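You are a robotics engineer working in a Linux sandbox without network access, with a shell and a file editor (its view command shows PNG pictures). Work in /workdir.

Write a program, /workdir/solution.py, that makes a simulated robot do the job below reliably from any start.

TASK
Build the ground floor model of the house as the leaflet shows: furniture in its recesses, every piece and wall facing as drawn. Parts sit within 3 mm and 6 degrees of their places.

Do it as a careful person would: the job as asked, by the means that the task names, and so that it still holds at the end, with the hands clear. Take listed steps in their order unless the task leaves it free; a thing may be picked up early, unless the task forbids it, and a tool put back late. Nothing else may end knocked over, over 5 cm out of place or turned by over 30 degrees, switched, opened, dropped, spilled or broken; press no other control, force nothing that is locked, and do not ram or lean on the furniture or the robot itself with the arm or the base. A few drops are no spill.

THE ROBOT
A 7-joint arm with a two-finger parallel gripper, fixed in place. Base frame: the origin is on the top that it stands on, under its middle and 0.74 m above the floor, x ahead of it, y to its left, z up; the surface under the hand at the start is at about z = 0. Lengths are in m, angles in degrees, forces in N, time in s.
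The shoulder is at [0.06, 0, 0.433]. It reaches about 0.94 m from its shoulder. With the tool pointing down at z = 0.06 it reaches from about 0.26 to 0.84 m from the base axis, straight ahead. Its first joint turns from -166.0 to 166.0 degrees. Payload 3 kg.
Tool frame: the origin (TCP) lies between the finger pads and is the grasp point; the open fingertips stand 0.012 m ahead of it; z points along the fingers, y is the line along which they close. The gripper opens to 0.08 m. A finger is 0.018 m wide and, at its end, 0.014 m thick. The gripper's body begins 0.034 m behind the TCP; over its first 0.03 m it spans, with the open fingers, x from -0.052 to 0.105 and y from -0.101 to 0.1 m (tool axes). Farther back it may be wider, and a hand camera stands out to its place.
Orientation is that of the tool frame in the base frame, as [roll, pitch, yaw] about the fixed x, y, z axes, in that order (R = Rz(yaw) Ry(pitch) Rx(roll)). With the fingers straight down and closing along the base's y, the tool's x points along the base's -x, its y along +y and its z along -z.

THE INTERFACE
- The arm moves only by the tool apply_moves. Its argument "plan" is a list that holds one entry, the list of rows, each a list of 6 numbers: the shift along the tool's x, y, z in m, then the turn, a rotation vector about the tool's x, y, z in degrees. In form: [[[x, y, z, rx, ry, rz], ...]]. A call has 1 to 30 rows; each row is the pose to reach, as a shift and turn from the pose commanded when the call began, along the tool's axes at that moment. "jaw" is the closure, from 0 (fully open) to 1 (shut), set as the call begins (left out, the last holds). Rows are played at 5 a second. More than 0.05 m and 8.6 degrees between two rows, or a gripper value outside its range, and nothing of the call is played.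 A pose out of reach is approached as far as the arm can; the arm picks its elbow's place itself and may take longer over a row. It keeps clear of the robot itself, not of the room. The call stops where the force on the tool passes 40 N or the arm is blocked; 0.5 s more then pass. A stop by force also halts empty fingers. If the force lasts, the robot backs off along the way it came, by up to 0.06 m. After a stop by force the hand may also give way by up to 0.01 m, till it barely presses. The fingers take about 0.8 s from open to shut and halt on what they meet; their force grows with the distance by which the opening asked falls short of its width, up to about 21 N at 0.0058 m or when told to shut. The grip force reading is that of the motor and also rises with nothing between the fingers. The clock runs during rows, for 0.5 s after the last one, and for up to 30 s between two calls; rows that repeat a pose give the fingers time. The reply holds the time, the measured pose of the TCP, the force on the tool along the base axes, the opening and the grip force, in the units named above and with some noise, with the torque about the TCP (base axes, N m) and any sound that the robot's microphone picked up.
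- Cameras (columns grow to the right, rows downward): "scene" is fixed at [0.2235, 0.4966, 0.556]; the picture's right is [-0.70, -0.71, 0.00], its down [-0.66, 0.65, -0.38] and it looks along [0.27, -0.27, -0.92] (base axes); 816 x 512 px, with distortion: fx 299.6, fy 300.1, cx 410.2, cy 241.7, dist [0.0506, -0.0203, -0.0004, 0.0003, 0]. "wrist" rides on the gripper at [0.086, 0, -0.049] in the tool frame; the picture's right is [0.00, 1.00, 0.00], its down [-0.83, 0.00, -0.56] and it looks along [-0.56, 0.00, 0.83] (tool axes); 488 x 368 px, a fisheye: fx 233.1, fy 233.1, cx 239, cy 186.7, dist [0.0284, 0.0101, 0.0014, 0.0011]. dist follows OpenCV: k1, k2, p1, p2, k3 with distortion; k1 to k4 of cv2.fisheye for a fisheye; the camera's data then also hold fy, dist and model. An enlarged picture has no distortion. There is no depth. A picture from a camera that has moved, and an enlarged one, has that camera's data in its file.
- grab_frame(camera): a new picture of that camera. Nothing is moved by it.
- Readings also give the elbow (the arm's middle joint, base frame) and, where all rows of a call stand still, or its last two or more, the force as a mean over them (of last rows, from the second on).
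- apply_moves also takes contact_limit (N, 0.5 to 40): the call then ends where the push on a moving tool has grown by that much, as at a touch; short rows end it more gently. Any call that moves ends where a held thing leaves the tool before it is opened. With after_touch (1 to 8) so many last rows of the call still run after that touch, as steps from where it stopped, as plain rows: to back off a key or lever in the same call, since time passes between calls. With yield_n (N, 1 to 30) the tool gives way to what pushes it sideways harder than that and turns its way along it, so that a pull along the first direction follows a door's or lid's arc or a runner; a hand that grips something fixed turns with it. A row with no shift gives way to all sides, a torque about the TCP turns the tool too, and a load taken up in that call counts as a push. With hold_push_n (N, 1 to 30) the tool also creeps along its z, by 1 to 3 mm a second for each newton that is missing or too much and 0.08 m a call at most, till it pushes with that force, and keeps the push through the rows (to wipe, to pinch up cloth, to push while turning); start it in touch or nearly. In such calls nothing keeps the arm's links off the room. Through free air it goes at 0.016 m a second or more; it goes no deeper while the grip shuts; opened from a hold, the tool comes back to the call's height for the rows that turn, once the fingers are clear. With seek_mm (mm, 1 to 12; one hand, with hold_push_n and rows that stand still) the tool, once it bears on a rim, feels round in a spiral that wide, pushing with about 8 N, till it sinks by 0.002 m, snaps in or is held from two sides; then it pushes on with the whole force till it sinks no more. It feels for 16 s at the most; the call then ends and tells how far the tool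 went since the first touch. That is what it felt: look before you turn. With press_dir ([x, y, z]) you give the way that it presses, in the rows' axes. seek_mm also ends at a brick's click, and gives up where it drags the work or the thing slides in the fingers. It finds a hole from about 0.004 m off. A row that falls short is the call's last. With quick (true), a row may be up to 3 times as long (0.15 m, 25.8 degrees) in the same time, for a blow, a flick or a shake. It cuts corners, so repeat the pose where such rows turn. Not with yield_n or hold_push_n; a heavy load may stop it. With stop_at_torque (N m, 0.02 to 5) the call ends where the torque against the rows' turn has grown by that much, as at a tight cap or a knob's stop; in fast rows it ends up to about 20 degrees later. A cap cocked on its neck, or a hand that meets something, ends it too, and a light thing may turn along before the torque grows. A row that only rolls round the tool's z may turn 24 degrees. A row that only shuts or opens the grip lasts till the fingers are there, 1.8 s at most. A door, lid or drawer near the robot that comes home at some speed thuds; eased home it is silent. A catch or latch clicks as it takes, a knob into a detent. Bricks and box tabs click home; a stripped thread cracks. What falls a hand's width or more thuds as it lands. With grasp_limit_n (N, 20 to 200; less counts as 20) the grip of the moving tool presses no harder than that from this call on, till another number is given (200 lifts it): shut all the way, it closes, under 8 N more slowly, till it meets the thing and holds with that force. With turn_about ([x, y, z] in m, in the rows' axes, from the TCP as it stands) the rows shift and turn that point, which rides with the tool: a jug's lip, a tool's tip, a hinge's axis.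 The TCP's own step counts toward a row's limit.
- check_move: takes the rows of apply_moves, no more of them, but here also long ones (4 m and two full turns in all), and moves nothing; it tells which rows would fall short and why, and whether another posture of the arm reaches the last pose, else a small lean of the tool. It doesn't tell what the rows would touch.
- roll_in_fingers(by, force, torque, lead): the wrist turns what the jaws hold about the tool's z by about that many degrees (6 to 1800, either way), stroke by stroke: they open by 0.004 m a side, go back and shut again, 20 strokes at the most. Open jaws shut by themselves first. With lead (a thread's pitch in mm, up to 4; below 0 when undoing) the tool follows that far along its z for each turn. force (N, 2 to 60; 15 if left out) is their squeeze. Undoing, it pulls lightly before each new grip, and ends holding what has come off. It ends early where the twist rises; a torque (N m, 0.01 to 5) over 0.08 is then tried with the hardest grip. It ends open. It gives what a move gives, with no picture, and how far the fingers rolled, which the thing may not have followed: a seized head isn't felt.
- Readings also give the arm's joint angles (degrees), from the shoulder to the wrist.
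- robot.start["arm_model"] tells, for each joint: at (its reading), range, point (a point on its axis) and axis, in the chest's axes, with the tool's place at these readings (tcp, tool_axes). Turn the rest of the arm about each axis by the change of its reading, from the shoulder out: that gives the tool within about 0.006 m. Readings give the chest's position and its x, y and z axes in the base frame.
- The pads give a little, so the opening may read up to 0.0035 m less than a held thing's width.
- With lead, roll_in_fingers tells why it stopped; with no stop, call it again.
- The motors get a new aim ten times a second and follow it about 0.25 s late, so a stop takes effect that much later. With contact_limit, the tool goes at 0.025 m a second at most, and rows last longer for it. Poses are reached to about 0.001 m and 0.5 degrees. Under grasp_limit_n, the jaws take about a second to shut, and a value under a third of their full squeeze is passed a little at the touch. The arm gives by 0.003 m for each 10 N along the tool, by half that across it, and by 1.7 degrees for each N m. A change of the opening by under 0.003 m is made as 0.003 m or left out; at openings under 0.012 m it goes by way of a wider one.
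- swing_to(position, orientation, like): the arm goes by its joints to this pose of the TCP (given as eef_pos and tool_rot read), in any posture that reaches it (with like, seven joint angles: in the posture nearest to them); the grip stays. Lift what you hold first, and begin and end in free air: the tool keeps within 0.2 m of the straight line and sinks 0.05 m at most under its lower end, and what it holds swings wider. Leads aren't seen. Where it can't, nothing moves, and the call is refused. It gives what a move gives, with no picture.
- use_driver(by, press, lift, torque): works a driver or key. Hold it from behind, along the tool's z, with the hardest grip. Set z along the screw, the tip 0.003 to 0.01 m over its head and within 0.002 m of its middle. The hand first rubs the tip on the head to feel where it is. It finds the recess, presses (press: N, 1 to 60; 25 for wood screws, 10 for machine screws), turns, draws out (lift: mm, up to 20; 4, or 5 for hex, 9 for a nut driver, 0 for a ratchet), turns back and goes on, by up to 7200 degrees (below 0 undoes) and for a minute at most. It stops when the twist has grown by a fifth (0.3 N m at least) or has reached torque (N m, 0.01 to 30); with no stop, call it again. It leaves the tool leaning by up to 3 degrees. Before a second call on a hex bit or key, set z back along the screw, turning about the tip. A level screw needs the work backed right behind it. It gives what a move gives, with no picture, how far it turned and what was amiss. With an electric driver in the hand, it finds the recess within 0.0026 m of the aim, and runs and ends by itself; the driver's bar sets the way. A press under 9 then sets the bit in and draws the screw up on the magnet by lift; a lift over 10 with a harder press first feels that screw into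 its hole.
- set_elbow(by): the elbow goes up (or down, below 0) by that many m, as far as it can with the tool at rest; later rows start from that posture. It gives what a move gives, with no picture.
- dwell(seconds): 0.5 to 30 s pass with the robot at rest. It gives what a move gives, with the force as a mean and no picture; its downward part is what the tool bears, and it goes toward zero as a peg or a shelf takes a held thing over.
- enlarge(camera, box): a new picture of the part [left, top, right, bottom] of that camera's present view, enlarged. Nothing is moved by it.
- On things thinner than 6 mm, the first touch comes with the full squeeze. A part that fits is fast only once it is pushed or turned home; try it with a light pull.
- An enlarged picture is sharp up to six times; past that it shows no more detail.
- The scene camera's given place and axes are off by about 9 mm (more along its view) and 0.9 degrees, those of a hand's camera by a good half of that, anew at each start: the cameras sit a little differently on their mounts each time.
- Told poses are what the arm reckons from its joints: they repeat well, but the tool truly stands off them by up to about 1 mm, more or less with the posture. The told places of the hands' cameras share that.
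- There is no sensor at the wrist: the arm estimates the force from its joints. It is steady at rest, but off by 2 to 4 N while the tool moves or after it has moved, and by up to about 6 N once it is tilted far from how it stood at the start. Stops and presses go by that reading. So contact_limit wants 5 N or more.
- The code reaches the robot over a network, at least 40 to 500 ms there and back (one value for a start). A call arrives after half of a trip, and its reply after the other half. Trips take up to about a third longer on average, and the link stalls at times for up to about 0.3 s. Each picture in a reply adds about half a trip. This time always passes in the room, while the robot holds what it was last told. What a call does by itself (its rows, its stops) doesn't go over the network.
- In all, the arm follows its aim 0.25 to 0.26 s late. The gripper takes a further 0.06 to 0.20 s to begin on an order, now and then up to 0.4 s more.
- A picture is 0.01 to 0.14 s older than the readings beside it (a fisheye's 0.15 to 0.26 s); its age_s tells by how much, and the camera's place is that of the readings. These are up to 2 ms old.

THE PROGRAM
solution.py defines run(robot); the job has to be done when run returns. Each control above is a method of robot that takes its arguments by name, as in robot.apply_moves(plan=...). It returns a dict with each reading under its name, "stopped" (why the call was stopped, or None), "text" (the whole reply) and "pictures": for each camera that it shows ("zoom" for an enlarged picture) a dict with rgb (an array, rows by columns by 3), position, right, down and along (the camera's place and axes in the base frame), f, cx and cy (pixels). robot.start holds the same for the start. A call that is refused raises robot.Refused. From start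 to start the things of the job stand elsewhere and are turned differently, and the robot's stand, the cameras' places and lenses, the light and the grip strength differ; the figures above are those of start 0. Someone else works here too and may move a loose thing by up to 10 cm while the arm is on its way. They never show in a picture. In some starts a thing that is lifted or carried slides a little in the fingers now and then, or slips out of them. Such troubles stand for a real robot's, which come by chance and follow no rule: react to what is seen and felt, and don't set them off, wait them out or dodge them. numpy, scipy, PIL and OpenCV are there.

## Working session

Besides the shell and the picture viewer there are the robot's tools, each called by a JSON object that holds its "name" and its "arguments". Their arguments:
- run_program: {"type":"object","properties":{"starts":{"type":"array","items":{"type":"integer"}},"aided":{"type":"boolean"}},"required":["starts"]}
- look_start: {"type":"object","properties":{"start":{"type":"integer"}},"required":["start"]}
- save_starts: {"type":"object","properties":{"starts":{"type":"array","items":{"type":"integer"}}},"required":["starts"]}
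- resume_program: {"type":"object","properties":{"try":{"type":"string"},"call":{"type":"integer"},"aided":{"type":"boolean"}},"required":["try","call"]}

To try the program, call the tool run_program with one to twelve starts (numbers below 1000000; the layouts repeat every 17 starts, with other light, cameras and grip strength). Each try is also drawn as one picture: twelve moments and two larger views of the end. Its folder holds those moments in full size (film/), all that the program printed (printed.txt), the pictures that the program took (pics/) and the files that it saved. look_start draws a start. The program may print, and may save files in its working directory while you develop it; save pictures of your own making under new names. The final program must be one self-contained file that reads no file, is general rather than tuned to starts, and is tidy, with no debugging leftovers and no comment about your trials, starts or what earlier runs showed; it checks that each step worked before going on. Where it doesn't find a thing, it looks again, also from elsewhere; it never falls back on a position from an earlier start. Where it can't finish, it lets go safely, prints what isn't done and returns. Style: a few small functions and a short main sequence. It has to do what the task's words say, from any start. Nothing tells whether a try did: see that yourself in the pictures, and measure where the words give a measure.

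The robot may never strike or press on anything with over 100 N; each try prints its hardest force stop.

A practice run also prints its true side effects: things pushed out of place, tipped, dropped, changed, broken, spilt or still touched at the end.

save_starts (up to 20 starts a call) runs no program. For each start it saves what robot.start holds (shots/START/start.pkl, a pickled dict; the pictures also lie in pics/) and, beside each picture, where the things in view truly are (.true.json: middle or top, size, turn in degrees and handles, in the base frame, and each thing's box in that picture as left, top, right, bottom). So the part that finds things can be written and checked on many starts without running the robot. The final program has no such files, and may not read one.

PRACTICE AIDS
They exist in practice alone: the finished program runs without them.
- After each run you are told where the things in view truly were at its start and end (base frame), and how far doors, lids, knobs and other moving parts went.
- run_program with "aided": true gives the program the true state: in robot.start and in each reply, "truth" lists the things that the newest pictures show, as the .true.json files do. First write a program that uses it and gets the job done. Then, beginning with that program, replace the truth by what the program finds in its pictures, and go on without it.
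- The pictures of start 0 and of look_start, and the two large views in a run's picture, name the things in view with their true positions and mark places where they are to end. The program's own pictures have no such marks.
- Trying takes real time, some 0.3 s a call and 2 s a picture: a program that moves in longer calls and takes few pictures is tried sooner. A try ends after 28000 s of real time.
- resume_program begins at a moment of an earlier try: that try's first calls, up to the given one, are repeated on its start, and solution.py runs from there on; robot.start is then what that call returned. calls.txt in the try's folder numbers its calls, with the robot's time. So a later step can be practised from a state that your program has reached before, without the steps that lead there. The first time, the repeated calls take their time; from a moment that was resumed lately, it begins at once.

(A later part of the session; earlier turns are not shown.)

```bash
cd /workdir && cat src/30*.py src/40*.py
```

```text
# ---------------------------------------------------------------- seeing

class View:
    """A picture as log brightness and two log colour ratios, with the camera's pose and the fingers in it."""

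    def __init__(self, picture, lens, opening):
        self.told = frame(picture['position'])
        self.told[:3, :3] = Rotation.from_matrix(np.c_[picture['right'], picture['down'], picture['along']]).as_matrix()
        self.lens, self.f, self.centre = lens, picture['f'], np.array([picture['cx'], picture['cy']]) - 0.4
        self.size = np.array(picture['rgb'].shape[1::-1])
        self.fingers = self.told @ inv(CAMERA) @ boxes(*fingers(opening, 0.6))
        r, g, b = np.log(cv2.GaussianBlur(picture['rgb'].astype('f4'), (0, 0), 0.8) + 12).transpose(2, 0, 1)
        self.tone = np.dstack([(r + g + b) / 3, r - g, g - b])

    @property
    def pose(self):
        return self.told @ self.lens.mount

    @property
    def eye(self):
        return self.pose[:3, 3]

    def pixels(self, points):
        Y = apply(inv(self.pose), points)
        return Y[..., :2] / np.maximum(Y[..., 2:], MM) * self.f + self.centre

    def sees(self, points, blocks=boxes()):
        u = self.pixels(points)
        seen = ((u > 3) & (u < self.size - 4)).all(1)
        seen[seen] = ~hidden(self.eye, points[seen], np.concatenate([self.fingers, blocks]))
        return seen

    def tones(self, u):
        return cv2.remap(self.tone, u.astype('f4').reshape(len(u), -1, 2), None, cv2.INTER_LINEAR,
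                         borderMode=cv2.BORDER_REPLICATE).reshape(*u.shape[:-1], 3)

    def edges(self, shape, T, blocks):
        """The shape's edge points that are in view, their directions and how far they can be trusted."""
        points, crisp = shape.outline(apply(inv(T), self.eye))
        seen = self.sees(apply(T, shape.edges), np.concatenate([T @ shape.boxes, blocks]))
        return apply(T, points[seen]), shape.along[seen] @ T[:3, :3].T, np.where(crisp[seen], 1, 0.3)

    def offsets(self, points, along, reach):
        """For edge points: the normal in the picture, how many pixels off the nearest edge is, and how clear."""
        u = self.pixels(points)
        tangent = unit(self.pixels(points + along * MM) - u)
        normal, k = tangent[:, ::-1] * [1, -1], np.arange(-int(reach) - 2, int(reach) + 3)
        strip = self.tones(u[:, None, None] + k[:, None, None] * normal[:, None, None]
                           + np.arange(-3, 4, 1.5)[:, None] * tangent[:, None, None]).mean(2)
        slope = norm(strip[:, 2:] - strip[:, :-2], axis=2)
        left, mid, right = slope[:, :-2], slope[:, 1:-1], slope[:, 2:]
        peak = (mid >= left) & (mid > right)
        best = (peak * mid / (mid + 0.06) * np.exp(-1.5 * (k[2:-2] / reach) ** 2)).argmax(1)
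        left, mid, right, peak = (a[np.arange(len(u)), best] for a in (left, mid, right, peak))
        offset = k[2:-2][best] + peak * (left - right) / np.minimum(2 * (left + right) - 4 * mid, -1e-6)
        return normal, offset, peak * mid ** 2 / (mid ** 2 + 0.04 ** 2)

    def clues(self, known):
        """Maps of how clear an edge runs in each of eight directions, then of how like each paint the picture is.

        The edges of known things (shapes and poses) are left out, and what they cover is NaN.
        """
        dx, dy = (cv2.Sobel(self.tone, -1, *order, scale=1 / 8) for order in ((1, 0), (0, 1)))
        double = (dy * dy - dx * dx).sum(2), -2 * (dx * dy).sum(2)
        power, turn = np.hypot(*double), np.arctan2(double[1], double[0])
        clear = power / (power + 0.025 ** 2)
        blocks = np.concatenate([STAND] + [T @ shape.boxes for shape, T in known])
        for shape, T in known:
            points, along, _ = self.edges(shape, T, blocks)
            ends = np.stack([self.pixels(points + sign * shape.step * along / 2) for sign in (-1, 1)], 1)
            cv2.polylines(clear, ends.round().astype(np.int32), False, 0, 4)
        lines = [clear * np.maximum(np.cos(turn - k * np.pi / 4), 0) ** 2 for k in range(8)]
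        tone = (self.tone - np.float32(self.lens.cast)) @ SHADE
        paints = [np.exp(-((tone - np.float32(paint) @ SHADE) ** 2).sum(2)) for paint in PAINT.values()]
        u = grid(*[np.linspace(1.5, n - 2.5, 120) for n in self.size])
        rays = np.c_[(u - self.centre) / self.f, np.ones(len(u))] @ self.pose[:3, :3].T
        floor = self.eye + rays * (self.eye[2] - 0.025) / np.maximum(-rays[:, 2:], 0.01)
        covered = hidden(self.eye, floor, np.concatenate([self.fingers, blocks[blocks[:, 2, 3] + abs(blocks[:, 2, :3]).sum(1) > 0.025]]))
        return np.float32(lines + paints), cv2.resize(cv2.dilate(np.uint8(covered).reshape(120, 120), None), self.size.tolist()) > 0

    def likeness(self, shape, poses, clues, slack):
        """For each pose and each quarter of its sketch: how well that agrees with the clues, and how much of it is in view."""
        result, (clues, covered) = np.zeros((2, 4, len(poses))), clues
        C = np.float32(inv(self.pose) @ poses)
        middle = C[:, :3, :3] @ shape.middle + C[:, :3, 3]
        rim = self.size / 2 / self.f * middle[:, 2:] + norm(shape.size) / 4
        near = np.flatnonzero((abs(middle[:, :2] - (self.size / 2 - self.centre) / self.f * middle[:, 2:]) < rim).all(1) & (middle[:, 2] > 0.05))
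        if not len(near):
            return result
        radius = slack * self.f / np.median(middle[near, 2])
        width = 2 * int(radius * 0.7) + 1
        lines = np.array([cv2.blur(cv2.dilate(m, np.ones((width, width))), (width, width)) for m in clues[:8]])
        maps = np.r_[lines - 0.7 * lines.mean(0), clues[8:]]
        maps[:, covered] = np.nan
        points, tints = shape.sketches
        for batch in np.array_split(near, len(near) // 2000 + 1):
            way = (np.einsum('nij,ni->nj', C[batch, :3, :3], -middle[batch]) @ WAYS.T).argmax(1)
            Y = C[batch, :3, :3] @ points[way].transpose(0, 2, 1) + C[batch, :3, 3:]
            u = Y[:, :2] * (self.f / np.maximum(Y[:, 2:], 0.01)) + np.float32(self.centre[:, None] + 0.5)
            u, run = u[..., :-EDGES], u[..., -EDGES:] - u[..., :EDGES]
            layer = np.c_[(np.arctan2(run[:, 1], run[:, 0]) * (8 / np.pi) + 16.5).astype(int) % 8, tints[way] + 8]
            x, y = u.astype(int).transpose(1, 0, 2)
            value = maps.take((layer * self.size[1] + y) * self.size[0] + x, mode='clip')
            inside = (x >= 0) & (y >= 0) & (x < self.size[0]) & (y < self.size[1]) & ~np.isnan(value)
            result[..., batch] = [a.reshape(len(a), 4, -1).mean(2).T for a in (np.where(inside, value, 0), inside)]
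        return result


def distinct(shape, poses, scores, count, gap):
    """The best poses, of which no two are within the gap of each other, and not all at one place."""
    order = np.argsort(-scores)[:6000]
    corners, merit, kept = apply(poses[order] @ shape.hull[0], CUBE[[0, 3, 5]]), scores[order], []
    while merit.any() and len(kept) < count:
        kept.append(merit.argmax())
        away = corners - corners[kept[-1]]
        merit = merit * (norm(away, axis=2).max(1) > gap) * np.where(norm(away.mean(1), axis=1) < 0.04, 1 - 1.5 / count, 1)
    return poses[order[kept]], scores[order[kept]]


def search(shape, poses, views, known, spread, settle=lambda poses: poses, count=60):
    """The poses that look most like the pictures, best first, and their scores.

    They are sought within about `spread` (mm along, degrees about the base axes) of the given ones.
    """
    clues, spread = [view.clues(known) for view in views], np.array(spread, float)
    while True:
        poses, slack = settle(poses), spread[0] * MM
        agreement, share = np.sum([view.likeness(shape, poses, c, slack) for view, c in zip(views, clues)], 0)
        parts = np.maximum(agreement / (share + 0.4), 0) + [[0.03], [0.03], [0.03], [0.1]]
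        poses, scores = distinct(shape, poses, parts[:3].prod(0) ** (1 / 3) * parts[3] ** 0.7, count, max(3 * slack, 6 * MM))
        if slack < 1.5 * MM:
            return poses, scores
        spread, count = spread * 0.65, max(8, count * 2 // 3)
        nudge = RANDOM.normal(size=(120, len(poses), 6)) * spread * (np.arange(120) > 0)[:, None, None]
        middles = poses[:, :3, :3] @ shape.middle + poses[:, :3, 3]
        poses = (frame(middles + nudge[..., :3] * MM, nudge[..., 3:]) @ frame(-middles) @ poses).reshape(-1, 4, 4)


def fit(shape, T, views, blocks=boxes(), reaches=(10, 7, 5, 3, 2, 2), give=(20, 20, 20, 20, 20, 20)):
    """Moves the shape till its edges lie on those of the pictures.

    `give` is how far it is likely to be off, in mm along and in degrees about its own axes.
    Returns the pose and the share of its edges that were found.
    """
    stiffness, total = 1 / (np.multiply(give, [MM] * 3 + [np.radians(1)] * 3)) ** 2, np.zeros(6)
    for reach in reaches:
        rows, centred = [np.zeros((0, 9))], T @ frame(shape.middle)
        for view in views:
            points, along, trust = view.edges(shape, T, blocks)
            if len(points):
                normal, offset, weight = view.offsets(points, along, reach)
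                Y = apply(inv(view.pose), points)
                pull = np.c_[normal, -(normal * Y[:, :2]).sum(1) / Y[:, 2]] * view.f / Y[:, 2:] @ view.pose[:3, :3].T @ T[:3, :3]
                rows.append(np.c_[pull, np.cross(apply(inv(centred), points), pull), offset, weight * trust, trust])
        rows = np.vstack(rows)
        J, offset, weight, step = rows[:, :6], rows[:, 6], rows[:, 7], np.zeros(6)
        for _ in range(4):
            W = 0.2 * weight / (1 + ((offset - J @ step) / (0.3 * reach)) ** 2)
            step = np.linalg.solve(J.T * W @ J + np.diag(stiffness), J.T * W @ offset - stiffness * total)
        total += step
        T = centred @ frame(step[:3], np.degrees(step[3:])) @ frame(-shape.middle)
    return T, (weight * np.exp(-(offset - J @ step) ** 2 / 2)).sum() / (rows[:, 8].sum() + 10)


def evidence(shape, T, views, blocks):
    """How well the pictures bear out this pose, 0 to 1: by edges in all three directions, and by smooth faces of the
    right paint. A paint with little area counts for more; what is hidden counts a little against it."""
    faces, normals, likes, tints = apply(T, shape.faces), shape.normals @ T[:3, :3].T, [[]], [np.zeros(0, int)]
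    found, due = np.zeros(3), np.full(3, 3.0)
    for view in views:
        points, along, trust = view.edges(shape, T, blocks)
        due += 0.08 * ((~hidden(view.eye, apply(T, shape.edges), T @ shape.boxes)).sum() - len(points))
        if len(points):
            _, offset, weight = view.offsets(points, along, 2)
            axis = abs(along @ T[:3, :3]).argmax(1)
            found += np.bincount(axis, trust * weight * np.exp(-offset ** 2 / 2), 3)
            due += np.bincount(axis, trust, 3)
        seen = (normals * unit(view.eye - faces)).sum(1) > 0.2
        seen[seen] = view.sees(faces[seen], np.concatenate([blocks, T @ shape.boxes]))
        if seen.any():
            tints.append(shape.tints[seen])
            tones = view.tones(view.pixels(faces[seen, None]) + 1.5 * CUBE[::2, :2])
            off = tones.mean(1) - view.lens.cast - np.array([*PAINT.values()])[tints[-1]]
            likes.append(np.exp(-0.6 * ((off @ SHADE) ** 2).sum(1)) / (1 + tones[..., 0].var(1) / 0.04 ** 2))
    tints = np.concatenate(tints)
    weights = np.bincount(tints)[tints] ** -0.6
    edges = np.exp(np.average(np.log(found / due + 0.01), weights=due ** 0.5))
    return edges * (np.concatenate(likes) @ weights / (weights.sum() + 1e-9)) ** 0.7


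class Lens:
    """How the hand camera differs from what is told: its seat on the mount, and its colour cast."""

    def __init__(self):
        self.mount, self.cast = np.eye(4), np.array([4.85, 0.21, 0.31])

    def calibrate(self, views, poses):
        """Finds the mount that makes these sightings of the base agree; returns the base's pose and the misfit."""
        told = np.array([view.told for view in views])
        seen = inv(told @ self.mount) @ poses
        flat = raised(level(poses[0]), -poses[0][2, 3])

        def misfit(x):
            off = inv(flat @ frame(x[6:9] * MM, x[9:])) @ told @ frame(x[:3] * MM, x[3:6]) @ seen
            return np.r_[(np.c_[off[:, :3, 3] / MM, turn_of(off)] / [0.5, 0.5, 0.7, 0.25, 0.25, 0.1]).ravel(),
                         x / [4, 4, 9, 0.5, 0.5, 0.5, 50, 50, 0.7, 0.1, 0.1, 10]]
        x = least_squares(misfit, np.zeros(12), loss='soft_l1', f_scale=2).x
        self.mount = frame(x[:3] * MM, x[3:6])
        return flat @ frame(x[6:9] * MM, x[9:]), np.sqrt(np.mean(misfit(x) ** 2))


# ---------------------------------------------------------------- the arm

def reading(reply):
    T = frame(reply['eef_pos'])
    T[:3, :3] = Rotation.from_euler('xyz', reply['tool_rot'], degrees=True).as_matrix()
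    return T


class Arm:
    """Kinematics, clearance and moves. `pose` is the tool's pose, `load` the boxes of what it holds."""

    def __init__(self, robot):
        model = robot.start['arm_model']
        self.robot, self.rest, self.trim, self.lens = robot, reading(robot.start), np.eye(4), Lens()
        self.at, (self.least, self.most) = np.array(model['at']), np.array(model['range']).T
        self.points, self.axes = np.add(model['point'], robot.start['chest position']), unit(np.array(model['axis']))
        self.note(robot.start)

    def note(self, reply):
        self.reply, self.pose, self.joints = reply, reading(reply) @ self.trim, np.array(reply['joint angles'])
        self.opening = reply['grip_width']

    def links(self, joints):
        """Tool poses and the points and axes of the joints, for rows of joint angles."""
        T, points, axes = np.tile(np.eye(4), (len(joints), 1, 1)), [], []
        for point, axis, angle in zip(self.points, self.axes, (joints - self.at).T):
            points.append(T[:, :3, :3] @ point + T[:, :3, 3])
            axes.append(T[:, :3, :3] @ axis)
            T = T @ frame(point, np.outer(angle, axis)) @ frame(-point)
        return T @ self.rest, np.stack(points, 1), np.stack(axes, 1)

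    def solve(self, goals, seed=None):
        """Joint angles for these tool poses, elbow up, and how many degrees they keep from their limits."""
        if seed is None:
            seed = np.tile([0.0, 20, 0, 110, 0, 50, 0], (len(goals), 1))
            seed[:, 0] = np.degrees(np.arctan2(*(goals[:, :2, 3] - 0.2 * goals[:, :2, 2] - SHOULDER[:2]).T[::-1]))
            seed[:, 6] = (turn_of(inv(self.links(seed)[0]) @ goals)[:, 2] + 225) % 360 - 225
        joints = np.array(np.broadcast_to(seed, (len(goals), 7)))
        for round_ in range(24):
            T, points, axes = self.links(joints)
            miss = np.c_[goals[:, :3, 3] - T[:, :3, 3], 0.3 * np.radians(turn_of(goals @ inv(T)))]
            J = np.concatenate([np.cross(axes, T[:, None, :3, 3] - points), 0.3 * axes], 2)
            wish = np.radians(joints * [0, 0, -0.3, 0, 0, 0, 0]) * (round_ < 16)
            push = np.linalg.solve(np.swapaxes(J, 1, 2) @ J + 2e-4 * np.eye(6), (miss - np.einsum('nj,njk->nk', wish, J))[..., None])
            step = np.degrees(wish + (J @ push)[..., 0])
            joints += step / np.maximum(1, abs(step).max(1, keepdims=True) / 25)
            joints[:, :6] = np.clip(joints[:, :6], self.least[:6], self.most[:6])
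        spare = np.minimum(joints - self.least, self.most - joints) - [0, 0, 0, 24, 0, 0, 0] * (joints < 90)
        return joints, np.where(norm(miss, axis=1) < 0.5 * MM, spare.min(1), -99)

    def limbs(self, joints):
        """Boxes round the wrist and the forearm."""
        _, points, axes = self.links(joints)
        forearm = points[:, 4] - points[:, 3]
        B = np.stack([frame(points[:, 5]), frame(points[:, 4] - forearm * 0.6)], 1)
        B[:, 0, :3, :3] = np.stack([0.056 * axes[:, 6], 0.1 * axes[:, 5], 0.056 * np.cross(axes[:, 5], axes[:, 6])], 2)
        B[:, 1, :3, :3] = np.stack([0.4 * forearm, 0.08 * axes[:, 3], 0.07 * unit(np.cross(forearm, axes[:, 3]))], 2)
        return B

    def move(self, goals, step=0.04, **options):
        """Takes the tool through these poses in rows of `step`; tells whether it got there unstopped."""
        path = [self.pose]
        for goal in np.reshape(goals, (-1, 4, 4)):
            way = inv(path[-1]) @ goal
            count = int(max(norm(way[:3, 3]) / step, norm(turn_of(way)) / min(8, 400 * step))) + 1
            path += list(between(path[-1], goal, np.arange(1, count + 1) / count))
        path += path[-1:] * 3
        for first in range(0, len(path) - 1, 30):
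            rows = inv(path[first]) @ np.array(path[first + 1:first + 31])
            self.note(self.robot.apply_moves(plan=[np.c_[rows[:, :3, 3], turn_of(rows)].tolist()], **options))
            if self.reply['stopped'] or 'stopped in row' in self.reply['text']:
                return False
        return norm(self.pose[:3, 3] - path[-1][:3, 3]) < 0.005

    def grip(self, opening):
        jaw = float(np.clip(1 - opening / 0.08, 0, 1))
        self.note(self.robot.apply_moves(plan=[[[0.0] * 6] * 6], jaw=jaw))

    def settle_elbow(self, joints):
        """The arm picks its own posture on the way; brings it back to the planned one."""
        if abs(self.joints - joints).max() > 12:
            try:
                self.note(self.robot.swing_to(position=self.reply['eef_pos'], orientation=self.reply['tool_rot'],
                                              like=joints.tolist()))
                self.note(self.robot.dwell(seconds=0.5))
            except self.robot.Refused:
                pass

    def picture(self, points):
        """An enlarged picture of the hand camera that takes in these points."""
        wrist = self.robot.start['pictures']['wrist']
        Y = apply(inv(self.pose @ CAMERA @ self.lens.mount), points)
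        angle = np.arctan2(norm(Y[:, :2], axis=1), Y[:, 2])[:, None]
        u = unit(Y[:, :2]) * angle * (1 + wrist['dist'][0] * angle ** 2) * wrist['f'] + [wrist['cx'], wrist['cy']]
        size = np.array(wrist['rgb'].shape[1::-1])
        low = np.clip(u.min(0), 0, size - 60)
        high = np.clip(u.max(0), low + 60, size)
        zoom = self.robot.enlarge(camera='wrist', box=[int(v) for v in (*low, *high)])['pictures']['zoom']
        view = View(zoom, self.lens, self.opening)
        self.pose = view.told @ inv(CAMERA)
        self.trim = inv(reading(self.reply)) @ self.pose
        return view
```

```bash
cd /workdir && cat src/50*.py src/60*.py
```

```text
# ---------------------------------------------------------------- the bench

class Bench:
    """The arm and what it knows of the things round it.

    `held` is the part in the hand and `hold` its pose in the tool frame; `placed` are the parts in the house;
    `views` are close pictures of parts that have not been touched since; `fallen` are parts that have slipped out.
    """

    def __init__(self, robot):
        self.arm, self.poses, self.views, self.tries = Arm(robot), {}, {}, collections.Counter()
        self.taken, self.placed, self.fallen = set(), set(), set()
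        self.held = self.hold = self.plan = None

    def forget(self, name):
        self.poses.pop(name, None)
        self.views.pop(name, None)
        self.placed.discard(name)

    def known(self, *but):
        return [(SHAPES[name], T) for name, T in self.poses.items() if name not in (*but, self.held)]

    def blocks(self, *but):
        """Boxes of all that can hide a thing, but for the named things."""
        load = [self.arm.pose @ self.hold @ SHAPES[self.held].boxes] if self.held and self.held not in but else []
        return np.concatenate([STAND, *load] + [T @ shape.boxes for shape, T in self.known(*but)])

    def obstacles(self, *but):
        """Boxes of all that is to be kept clear of, but for the named things and the held one."""
        found = [TABLE_TOP, STAND]
        for name, T in self.poses.items():
            if name == 'leaflet':
                found += [T @ BEHIND_LEAFLET, level(T) @ ROOM_WALL]
            elif name not in (*but, self.held):
                found.append(T @ (SHAPES[name].hull if name == 'base' or 'wall' in name else SHAPES[name].boxes))
        return np.concatenate(found)

    def move_base(self, T):
        shift = T @ inv(self.poses.get('base', T))
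        self.poses.update({name: shift @ self.poses[name] for name in self.placed & set(self.poses)}, base=T)

    def gaps(self, joints):
        """How far the arm, the hand and its load keep from everything, at these joint angles."""
        hand = boxes(*HAND, *fingers(self.arm.opening))
        if self.held:
            hand = np.concatenate([hand, self.hold @ SHAPES[self.held].hull])
        return clearance(np.concatenate([self.arm.links(joints)[0][:, None] @ hand, self.arm.limbs(joints)], 1), self.obstacles())

    def route(self, joints):
        """A clear way to these joint angles: straight in the joints, else higher up, else by detours."""
        arm = self.arm
        ends = np.array([arm.joints, joints])
        tools, end_gap = arm.links(ends)[0], self.gaps(ends).min()
        for attempt, margin in enumerate(np.linspace(0.022, 0.005, 48)):
            shifts = RANDOM.uniform(-0.1, 0.1, (2, 3)) * (attempt > 3)
            shifts[:, 2] = np.maximum((0, 0.17, 0.24, 0.34 * (attempt > 16))[attempt % 4] - tools[:, 2, 3], 0)
            over, spare = arm.solve(frame(shifts) @ tools, ends)
            stops = [ends[0], *over, ends[1]]
            way = np.vstack([np.linspace(a, b, int(abs(b - a).max() / 3.5) + 2)[1:] for a, b in zip(stops, stops[1:])
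                             if abs(b - a).max() > 0.5] + [ends[1:]])
            if spare.min() > -1 and self.gaps(way).min() >= min(margin, end_gap - 0.002):
                return way
        return None

    def travel(self, goal):
        """Takes the tool to this pose by a clear way; tells whether there is one."""
        joints, spare = self.arm.solve(goal[None])
        way = self.route(joints[0]) if spare[0] > 0 else None
        if way is None:
            return False
        if not self.arm.move([*self.arm.links(way)[0][:-1], goal], step=0.048):
            raise Trouble('the arm was stopped on its way')
        if self.gaps(joints)[0] > 0.029:
            self.arm.settle_elbow(joints[0])
        return True

    def look(self, target, radius, distance, heading=None, steepness=60, at=None, unlike=()):
        """A picture of a ball round the target, from about this distance, heading and angle above the table.

        Views in which the thing `at` is hidden, or that are like the views `unlike`, are avoided.
        """
        headings, slopes, lengths, aims, rolls = grid(
            np.arange(-180, 180, 15), np.arange(40, 91, 10), [1, 1.3, 1.7], [0, -18, 18], [0, -45, 45]).T
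        eyes = frame(target) @ turned('z', headings + 90) @ turned('x', 90 + slopes) @ frame(np.outer(lengths, [0, 0, -distance]))
        goals = eyes @ turned('z', rolls) @ turned('x', aims) @ inv(CAMERA)
        cost = abs(slopes - steepness) * 1.5 + 60 * (lengths - 1) + abs(aims) / 2 + abs(rolls) / 2
        if heading is not None:
            cost += abs((headings - heading + 180) % 360 - 180)
        for view in unlike:
            cost += 500 * np.maximum(0, eyes[:, :3, 2] @ unit(target - view.eye) - 0.5) ** 2
        for batch in np.array_split(np.argsort(cost), 6):
            joints, spare = self.arm.solve(goals[batch])
            cost[batch] += abs(joints - self.arm.joints).max(1) / 8 + abs(joints[:, 4]) / 4
            batch = batch[(spare > 5) & (self.gaps(joints) > 0.025)]
            if at:
                points, others = apply(self.poses[at], SHAPES[at].corners), self.blocks(at)
                cost[batch] += [150 * hidden(eye, points, others).mean() for eye in eyes[batch, :3, 3]]
            for i in batch[np.argsort(cost[batch])][:8]:
                if self.travel(goals[i]):
                    return self.arm.picture(target + radius * np.r_[eyes[i, :3, :2].T, -eyes[i, :3, :2].T])
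        raise Trouble('there is no place to look from')


# ---------------------------------------------------------------- finding things

def spots(step):
    """Places on the table within the arm's reach."""
    places = grid(np.arange(-0.4, 1, step), np.arange(-0.9, 0.9, step), [0])
    reach = norm(places[:, :2] - SHOULDER[:2], axis=1)
    return places[(reach > 0.1) & (reach < 0.92)]


def bearing_of(place):
    return np.degrees(np.arctan2(*(place - SHOULDER)[1::-1]))


def overlook(bench, reach, bearing):
    """A picture from high up of the table round this place; places near the robot are seen from outside."""
    place = apply(turned('z', bearing), np.array([reach, 0, 0])) + SHOULDER * [1, 1, 0]
    return bench.look(place, 0.27, 0.5, bearing + 180 * (reach < 0.4), 60 if reach > 0.6 else 70)


def find_large(shape, views, known, lean=0):
    """The pose of a large thing that stands flat on the table, or None."""
    poses = combined(frame(spots(0.025)), turned('z', np.arange(0, 360, 10)), turned('x', lean))
    poses = search(shape, poses, views, known, (13, 13, 0, 0, 0, 5))[0]
    blocks = np.concatenate([STAND] + [T @ other.boxes for other, T in known])
    guesses = [*poses[:4], *poses[0] @ frame(grid(np.arange(-0.04, 0.041, 0.008), [0], [0]))] if len(poses) else []
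    fits = [fit(shape, T, views, blocks, (7, 5, 3, 2, 2), (10, 10, 2, 1, 0.3, 3)) for T in guesses]
    T, quality = max(fits, key=lambda found: found[1], default=(None, 0))
    return T if quality > 0.35 else None


def find_base(bench):
    first = bearing_of(bench.poses['base'][:3, 3]) if 'base' in bench.poses else 35
    for turn in (0, -30, 30, -70, 70, -110):
        view = overlook(bench, 0.45, first + turn)
        T = find_large(SHAPES['base'], [view], [])
        if T is not None:
            return bench.move_base(T)
    raise Trouble('the base is not to be seen')


def calibrate(bench, wide_views):
    """Finds the camera's true seat and colour cast, and the base's exact pose, from all round the base."""
    shape, lens, T = SHAPES['base'], bench.arm.lens, bench.poses['base']
    top, bearing = apply(T, shape.faces[shape.faces[:, 2] > 0.0179]), bearing_of(T[:3, 3])
    near = [bench.look(top.mean(0), 0.15, 0.28, bearing + turn, steepness)
            for turn, steepness in ((180, 70), (-90, 50), (0, 85), (90, 60))]
    views, blocks = near + [view for view in wide_views if view.sees(top).mean() > 0.7], bench.blocks('base')
    for reaches in ((30, 20, 12, 7, 5, 3, 2), (7, 5, 3, 2, 2), (3, 2, 2)):
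        guesses = T @ frame(grid(*[[0, -0.008, 0.008][:3 if reaches[0] > 10 else 1]] * 2, [0]))
        poses = [max((fit(shape, G, [view], blocks, reaches) for G in guesses), key=lambda found: found[1])[0] for view in views]
        T, misfit = lens.calibrate(views, np.array(poses))
    if misfit > 3:
        raise Trouble('the pictures of the base do not agree')
    bench.move_base(T)
    lens.cast = np.median(np.vstack([view.tones(view.pixels(top[view.sees(top, blocks), None]))[:, 0] for view in near]), 0)


def find_fixtures(bench, views):
    """Finds the leaflet and the boards, and with these the walls in their holders."""
    known = [(SHAPES[name], bench.poses[name]) for name in ('base', *bench.placed) if name in bench.poses]
    for name in ('leaflet', *RACKS):
        walls = tuple(wall for wall in RACKS.get(name, ()) if wall not in bench.taken)
        shape = rack(name, walls) if walls else SHAPES[name]
        T = find_large(shape, views, known, -27 if name == 'leaflet' else 0)
        if T is None:
            raise Trouble(f'the {name} is not to be seen')
        known.append((shape, T))
        bench.poses.update({wall: T @ frame((0, RACKS[name][wall] * MM, 0.008)) for wall in walls}, **{name: T})


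def settler(bench, name):
    """A function that lets poses of the part down on the table, the boards or the base; if it fell, also on other things."""
    shape, cell = SHAPES[name], 0.002
    feet = np.r_[shape.corners[(shape.corners @ sphere(40).T).argmax(0)], shape.edges[::len(shape.edges) // 12]]
    layers = [(np.unique(feet, axis=0), np.concatenate([bench.poses[flat] @ boxes(SHAPES[flat].blocks[0][1:]) for flat in (*RACKS, 'base')]))]
    if name in bench.fallen:
        layers.append((shape.edges[np.unique(shape.edges // 0.012, axis=0, return_index=True)[1]], bench.blocks(name, 'leaflet')[len(STAND):]))
    grounds = np.zeros((len(layers), 1000, 1000), 'f4')
    for ground, (_, blocks) in zip(grounds, layers):
        for corners in sorted(apply(blocks, CUBE), key=lambda corners: corners[:, 2].max()):
            cv2.fillConvexPoly(ground, cv2.convexHull(np.int32(corners[:, :2] / cell + 500)), corners[:, 2].max())

    def settle(poses):
        lifts = []
        for ground, (feet, _) in zip(grounds, layers):
            points = apply(np.float32(poses), np.float32(feet))
            x, y = np.clip(points[..., :2] / cell + 500, 0, 999).astype(np.int16).T
            lifts.append((ground[y, x].T - points[..., 2]).max(1))
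        higher = lifts[-1] > lifts[0] + 0.003
        poses = np.r_[poses, poses[higher]]
        poses[:, 2, 3] += np.r_[lifts[0], lifts[-1][higher]]
        return poses
    return settle


def attitudes(name):
    """The ways in which the part may be turned when it is at rest."""
    if 'wall' in name:
        return combined(turned('z', np.arange(0, 360, 10)), turned('x', [0, 45, 90, -45, -90]))
    return combined(turned('z', np.arange(0, 360, 20)), RESTS)


def twins(name, T):
    """The poses in which the part looks just as it does in this one."""
    return T @ turned('z', [0, 180] if name in SYMMETRIC else [0])


def recognise(bench, name, views):
    """How the part lies near its last pose: the pose, its score and the score of the next best reading."""
    shape, T, blocks = SHAPES[name], bench.poses[name], bench.blocks(name)
    turns = np.r_[frame(turn=[turn_of(T)]), attitudes(name), frame(turn=Rotation.random(800, 0).as_rotvec(degrees=True))]
    poses = combined(frame(apply(T, shape.middle) + grid(*[np.arange(-2, 3) * 0.007] * 2, [0])), turns, frame(-shape.middle))
    found = search(shape, poses, views, bench.known(name), (4, 4, 0, 8, 8, 8), settler(bench, name), 40)[0]
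    flips = [Q for Q in combined(turned('z', [0, 90, 180, 270]), RESTS) if abs(abs(Q[:3, :3]) @ shape.size - shape.size).max() < 0.006]
    any_way_up = 'wall' not in name or name in bench.fallen

    def judged(guesses):
        fits = [fit(shape, guess, views, blocks)[0] for guess in guesses]
        return [(pose, evidence(shape, pose, views, blocks) * (any_way_up or pose[2, 2] > -0.7)) for pose in fits]
    readings = judged([T, *found[:5]])
    readings += judged(max(readings, key=lambda r: r[1])[0] @ frame(shape.middle) @ np.array(flips) @ frame(-shape.middle))
    T, score = max(readings, key=lambda r: r[1])
    return T, score, max([s for pose, s in readings if shape.gap(twins(name, T), pose).min() > 0.008], default=0)


def inspect(bench, name):
    """Looks at the part from several sides till it is plain how it lies; tells whether it is there at all."""
    shape, views = SHAPES[name], []
    radius = norm(shape.size) / 2 + 0.025
    for least, enough in ((0, 1), (0.15, 0.36), (0.2, 0.25), (0.2, 0.25), (0.2, 0.2)):
        views.append(bench.look(apply(bench.poses[name], shape.middle), radius, max(0.2, 2 * radius), None, 55, name, views))
        if least:
            bench.poses[name], score, rival = recognise(bench, name, views)
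            if score < least:
                bench.forget(name)
                return False
            if score > enough and rival < 0.92 * score:
                break
    bench.views[name] = views
    return True


def find_part(bench, name, views, places):
    """Searches those of the places where the pictures show edges of no known thing; tells whether the part is found."""
    shape, known, busy = SHAPES[name], bench.known(name), np.zeros(len(places))
    for view in views:
        clues, covered = view.clues(known)
        edginess = (clues[:8].sum(0) + 3 * ('wall' in name) * clues[8 + shape.tints[0]]) * ~covered
        edginess, u = cv2.blur(edginess, (21, 21)), np.float32(view.pixels(places + [0, 0, 0.02]))
        busy = np.maximum(busy, cv2.remap(edginess, u[None], None, cv2.INTER_NEAREST)[0])
    free = clearance(frame(places + [0, 0, 0.015])[:, None] @ boxes((-1, 1) * 3), STAND) > 0.005
    leaflet = apply(inv(bench.poses['leaflet']), places)
    places = places[(busy > 0.45) & free & ((leaflet[:, 1] < 0) | (abs(leaflet[:, 0]) > 0.25))]
    for _ in range(3):
        poses = combined(frame(places), attitudes(name), frame(-shape.middle))
        if len(poses):
            bench.poses[name] = search(shape, poses, views, known, (6, 6, 0, 6, 6, 10), settler(bench, name))[0][0]
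            places = places[norm((places - apply(bench.poses[name], shape.middle))[:, :2], axis=1) > 0.025]
            if inspect(bench, name):
                return True
    return False


def round_the_kit(bench, margin):
    """Places within this margin of the base and the boards."""
    places = spots(0.012)
    outside = [abs(apply(inv(bench.poses[name]), places)) - SHAPES[name].size / 2 for name in ('base', *RACKS)]
    return places[np.max(outside, 2).min(0) < margin]


def find_again(bench, name, place):
    """Searches round the place where the part was; tells whether it is found."""
    views, places, place = [], spots(0.012), place * [1, 1, 0]
    bench.forget(name)
    for _ in range(2):
        views.append(bench.look(place, 0.17, 0.36, None, 65, unlike=views))
    return find_part(bench, name, views, places[norm((places - place)[:, :2], axis=1) < 0.15])


def survey(bench):
    """Finds the base, the fixtures and the parts that are not accounted for."""
    find_base(bench)
    bearing = bearing_of(bench.poses['base'][:3, 3])
    stations = (0.45, 10), (0.67, -30), (0.67, 0), (0.67, 30), (0.3, 55), (0.3, 0), (0.3, -55)
    views = [overlook(bench, reach, bearing + turn) for reach, turn in stations]
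    find_fixtures(bench, views)
    calibrate(bench, views)
    find_fixtures(bench, views)
    missing = [name for name in SEARCH_ORDER if name not in bench.poses]
    for margin, stations in ((0.13, ()), (0.25, ((0.55, 45), (0.5, 20), (0.5, -20), (0.55, -45), (0.3, -25), (0.3, 25), (0.3, 85)))):
        views += [overlook(bench, reach, bearing + turn) for reach, turn in stations if missing]
        missing = [name for name in missing if not find_part(bench, name, views, round_the_kit(bench, margin))]
```

```bash
cd /workdir && cat src/70*.py
```

```text
# ---------------------------------------------------------------- choosing a grip

UP, HOVER, SHUT, TIGHT = np.array([0, 0, 1.0]), 0.08, 0.002, 0.0007
Grip = collections.namedtuple('Grip', 'pose width opening area middle')
Plan = collections.namedtuple('Plan', 'cost grip goal final way_in way_up way_out', defaults=[np.inf] + [None] * 6)


def relief_of(shape, axis, start, end):
    """A function that tells, for points, how far the shape's slice between start and end reaches both ways along the axis."""
    others, cell = [a for a in range(3) if a != axis], 0.5 * MM
    origin = shape.middle - shape.size / 2 - 0.06
    relief = np.full((2, *((shape.size[others] + 0.12) / cell).astype(int) + 2), -1.0)
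    for low, high in zip(shape.low, shape.high):
        (u0, v0), (u1, v1) = (np.round((corner - origin)[others] / cell).astype(int) for corner in (low, high))
        if min(high[axis], end) > max(low[axis], start) + 1e-6:
            relief[:, u0:u1, v0:v1] = np.maximum(relief[:, u0:u1, v0:v1], [[[min(high[axis], end)]], [[-max(low[axis], start)]]])
    return lambda points: relief[(slice(None), *((points - origin)[..., others] / cell).astype(int).transpose(2, 0, 1))]


def grips_across(shape, axis, start=-1, end=1):
    """Grips that close along this axis on a slice of the shape, in batches. Their area is what both pads touch."""
    relief = relief_of(shape, axis, start, end)
    beside = relief_of(shape, axis, start - 0.016, start), relief_of(shape, axis, end, end + 0.016)
    finger = grid(np.arange(-10, 11, 2), [0], np.arange(-33, 14, 2)) * MM
    pad = (abs(finger[:, 0]) < 0.009) & (abs(finger[:, 2] - 0.002) < 0.01)
    steps = np.select([shape.size < 0.01, shape.size > 0.15], [0.001, 0.006], 0.002)
    counts = ((shape.size / 2 + 0.012) / steps).astype(int) * (np.arange(3) != axis)
    places = shape.middle + grid(*[np.arange(-n, n + 1) for n in counts]) * steps
    for turn in frame(turn=[(0, 0, -90), (0, 0, 0), (90, 0, 0)][axis]) @ turned('y', np.arange(0, 360, 7.5)):
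        points = places[:, None] + apply(turn, finger)
        faces = relief(points)
        outer = faces.max(2)
        touch = (faces > outer[..., None] - 1.2 * MM).all(0) & pad
        width, count = outer.sum(0), touch.sum(1)
        fine = (width > 0.004) & (width < 0.07) & (count >= 5)
        fine[fine] = np.max([other(points[fine])[0] for other in beside], (0, 2)) < -0.5
        poses, middles = frame(places[fine]) @ turn, (points * touch[..., None]).sum(1)[fine] / count[fine, None]
        poses[:, axis, 3] = middles[:, axis] = (outer[0] - outer[1])[fine] / 2
        for roll in turned('z', [0, 180]):
            yield Grip(poses @ roll, width[fine], width[fine] + 0.007, count[fine] * 4 * MM ** 2, middles)


@functools.lru_cache(2)
def grips_of(name):
    """Grips across the whole part and, on a wall, with a finger in a door or window; these can stand a fallen wall up."""
    shape = SHAPES[name]
    openings = [np.multiply(span, MM) for colour, *span in shape.blocks if not colour and span[1] - span[0] > 20]
    jambs = [-1, *[x for span in openings for x in span[:2]], 1]
    slices = {(axis, -1, 1) for axis in range(3)} | {(0, *pair) for pair in zip(jambs[::2], jambs[1::2])}
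    slices |= {cut for span in openings for cut in ((2, -1, span[4]), (2, span[5], 1))}
    return Grip(*map(np.concatenate, zip(*[part for cut in sorted(slices) for part in grips_across(shape, *cut)])))


def skewed(grips, T):
    """Grips that come in askew, so that the part at T turns on the table as the fingers close."""
    skew = RANDOM.choice([-45, -35, -25, -15, 15, 25, 35, 45], len(grips.width))
    opening = (grips.width + 0.018 * np.sin(np.radians(abs(skew)))) / np.cos(np.radians(skew)) + 0.009
    poses = frame(grips.middle, np.outer(skew, T[2, :3])) @ frame(-grips.middle) @ grips.pose
    skewed_grips = Grip(poses, grips.width, np.ceil(opening * 500) / 500, grips.area * 10 / abs(skew), grips.middle)
    return Grip(*(values[opening < 0.078] for values in skewed_grips))


def hands_at(tools, openings):
    hands = {opening: boxes(*HAND, *fingers(opening)) for opening in set(openings)}
    return tools[:, None] @ np.reshape([hands[opening] for opening in openings], (-1, len(HAND) + 6, 4, 4))


def posture_cost(bench, tools, obstacles):
    """How strained the arm is with the tool in these poses; infinite where it can't be there."""
    joints, spare = bench.arm.solve(tools)
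    clear = clearance(bench.arm.limbs(joints), obstacles, 0.007) > 0.006
    return np.where(clear & (spare > 3), 15 / np.maximum(spare, 3) + abs(joints[:, 4]) / 40, np.inf)


def awkwardness(bench, name, tools, openings):
    """A cost for having the open hand round the part in these poses."""
    obstacles, cost = bench.obstacles(name), np.full(len(tools), np.inf)
    gaps = clearance(hands_at(tools, openings), obstacles, 0.006)
    fine = gaps > TIGHT
    if fine.any():
        cost[fine] = 0.012 / gaps[fine] - 2 + posture_cost(bench, tools[fine], obstacles)
    return cost


def free_way(bench, name, T, grip, loaded):
    """The best straight way from this grip on the part at T into free air, with the part or without; or None."""
    tool, part, others = T @ grip.pose, T @ SHAPES[name].boxes, bench.obstacles(name)
    usual = UP if loaded else -tool[:3, 2]
    for ways in (usual[None], WAYS[WAYS[:, 2] > 0.25]):
        shifts = frame(ways[:, None] * np.array([[6], [14], [24], [36], [50]]) * MM).reshape(-1, 1, 4, 4)
        gaps = clearance(shifts @ hands_at(tool[None], [grip.opening]), others if loaded else np.r_[others, part], 0.006)
        if loaded:
            gaps = np.minimum(gaps, clearance(shifts @ part, others, 0.006) - clearance(part[None], others, 0) + 0.003)
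        gaps = gaps.reshape(len(ways), -1).min(1)
        cost = 4 * norm(ways - usual, axis=1) + 0.012 / np.maximum(gaps, MM) + posture_cost(bench, frame(ways * 0.05) @ tool, others)
        cost[gaps < TIGHT] = np.inf
        if np.isfinite(cost.min()):
            return ways[cost.argmin()] * 0.05
    return None


def grip_costs(shape, grips, T, goal, final):
    """A cost for each grip by how firm it is and how far it leans; infinite if it would take the hand into the table."""
    tools = [pose @ grips.pose for pose in (T, goal)]
    taking, leaving = np.degrees(np.arccos(np.clip([-tool[:, 2, 2] for tool in tools], -1, 1)))
    hand = boxes(*HAND, *fingers(0.01))[:, :3].transpose(1, 0, 2).reshape(3, -1)
    heights = [(tool[:, 2, :3] @ hand).reshape(len(tool), -1, 4) for tool in tools]
    lowest = np.min([tool[:, 2, 3] + (h[..., 3] - abs(h[..., :3]).sum(2)).min(1) for tool, h in zip(tools, heights)], 0)
    lever = norm(((grips.middle - shape.middle) @ goal[:3, :3].T)[:, :2], axis=1)
    reach = (shape.middle - grips.pose[:, :3, 3]) * grips.pose[:, :3, 0] + abs(grips.pose[:, :3, 0]) * shape.size / 2
    unseen = np.maximum(0, reach.sum(1) - CAMERA[0, 3])
    firmness = 400 * MM ** 2 / grips.area + norm(grips.middle - grips.pose[:, :3, 3], axis=1) / 0.004 + lever / 0.01
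    low = ((shape.middle - grips.pose[:, :3, 3]) @ goal[:3, :3].T)[:, 2] / 0.03
    lean = (taking / 30) ** 2 + (leaving / 8 + (leaving / 30) ** 2 + unseen / 0.004 if final else 5 + (leaving / 40) ** 2)
    firmness += 3 * final * np.maximum(firmness - 10, 0)
    return np.where((np.maximum(taking, leaving) < 80) & (lowest > 0.5 * MM), firmness + low + lean, np.inf)


def best_plan(bench, name, T, grips, goals, final=False, best=Plan()):
    """Improves on the best plan so far for the part at T. The goals are all at one height and the same way up."""
    shape = SHAPES[name]
    if not len(goals) or best.cost < 3:
        return best
    cost = grip_costs(shape, grips, T, goals[0], final) + RANDOM.uniform(0, 0.01 + bench.tries[name] / 2, len(grips.width))
    order = np.argsort(cost)
    for batch in np.array_split(order, len(order) // 400 + 1):
        batch = batch[cost[batch] < best.cost - 1]
        if not len(batch):
            break
        gaps = clearance(hands_at(grips.pose[batch], grips.opening[batch] + 0.003), shape.boxes, 0.004)
        batch, gaps = batch[gaps > TIGHT], gaps[gaps > TIGHT]
        taking = cost[batch] + 0.012 / gaps - 3 + awkwardness(bench, name, T @ grips.pose[batch], grips.opening[batch])
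        kept = np.argsort(taking)[:min((taking < best.cost).sum(), 800 // len(goals))]
        batch, taking = batch[kept], taking[kept]
        total = np.array([taking + awkwardness(bench, name, goal @ grips.pose[batch], grips.opening[batch]) for goal in goals])
        for i in np.argsort(total.min(0))[:12]:
            if total[:, i].min() < best.cost:
                grip, goal = Grip(*(values[batch[i]] for values in grips)), goals[total[:, i].argmin()]
                ways = [free_way(bench, name, pose, grip, loaded) for pose, loaded in ((T, False), (T, True), (goal, False))]
                if all(way is not None for way in ways) and bench.arm.solve(raised(goal @ grip.pose, HOVER)[None])[1] > 2:
                    best = Plan(total[:, i].min(), grip, inv(bench.poses['base']) @ goal, final, *ways)
    return best


def parking_places(bench, name, rest):
    """Poses of the part on the open table, resting this way up: for each of twelve headings, the roomiest at an easy reach."""
    shape, leaflet, others, found = SHAPES[name], level(bench.poses['leaflet']), bench.obstacles(name)[1:], []
    places = leaflet @ frame(grid(np.arange(-0.4, 0.41, 0.04), np.arange(-TABLE_DEPTH, -0.1, 0.02), [0]))
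    strain = abs(norm(places[:, :2, 3] - SHOULDER[:2], axis=1) - 0.46)
    for turn in turned('z', np.arange(0, 360, 30)) @ rest @ frame(-shape.middle):
        corners = apply(places @ turn @ shape.hull, CUBE)
        poses = raised(places @ turn, -corners[..., 2].min())
        room = np.minimum(clearance(poses[:, None] @ shape.hull, others, 0.12), 2 * (apply(inv(leaflet), corners)[..., 1].min(1) + TABLE_DEPTH))
        best = (strain - 3 * room).argmin()
        found += [poses[best]] * (room[best] > 0.035).item()
    return np.array(found)


def plan_for(bench, name):
    """How to bring the part to its place in the house, or else to a spot from where it gets on better."""
    grips, T, upright = grips_of(name), bench.poses[name], parking_places(bench, name, RESTS[0])
    places, sides = twins(name, bench.poses['base'] @ PLACES[name]), RESTS[1:3 if 'wall' in name else 5]
    best = best_plan(bench, name, T, grips, places, True)
    stages = [(RESTS[0], (places, True, Plan(best.cost - 7))), *[(side, (upright,)) for side in sides]]
    for rest, onward in stages + [(side, None) for side in sides if name in bench.fallen]:
        goals = [goal for goal in parking_places(bench, name, rest) if not onward or best_plan(bench, name, goal, grips, *onward).grip]
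        for choice in (grips,) if 'wall' in name else (grips, skewed(grips, T)):
            best = best_plan(bench, name, T, choice, goals, False, best)
        if best.grip:
            break
    return best


def plan_to_park(bench):
    """Changes the plan, so that the held part is set upright on the table."""
    grip, goals = bench.plan.grip, parking_places(bench, bench.held, RESTS[0])
    if not len(goals):
        raise Trouble('there is no room to set it down')
    goal = goals[awkwardness(bench, bench.held, goals @ grip.pose, [grip.opening] * len(goals)).argmin()]
    bench.plan = bench.plan._replace(goal=inv(bench.poses['base']) @ goal, final=False, way_out=-0.05 * (goal @ grip.pose)[:3, 2])
```

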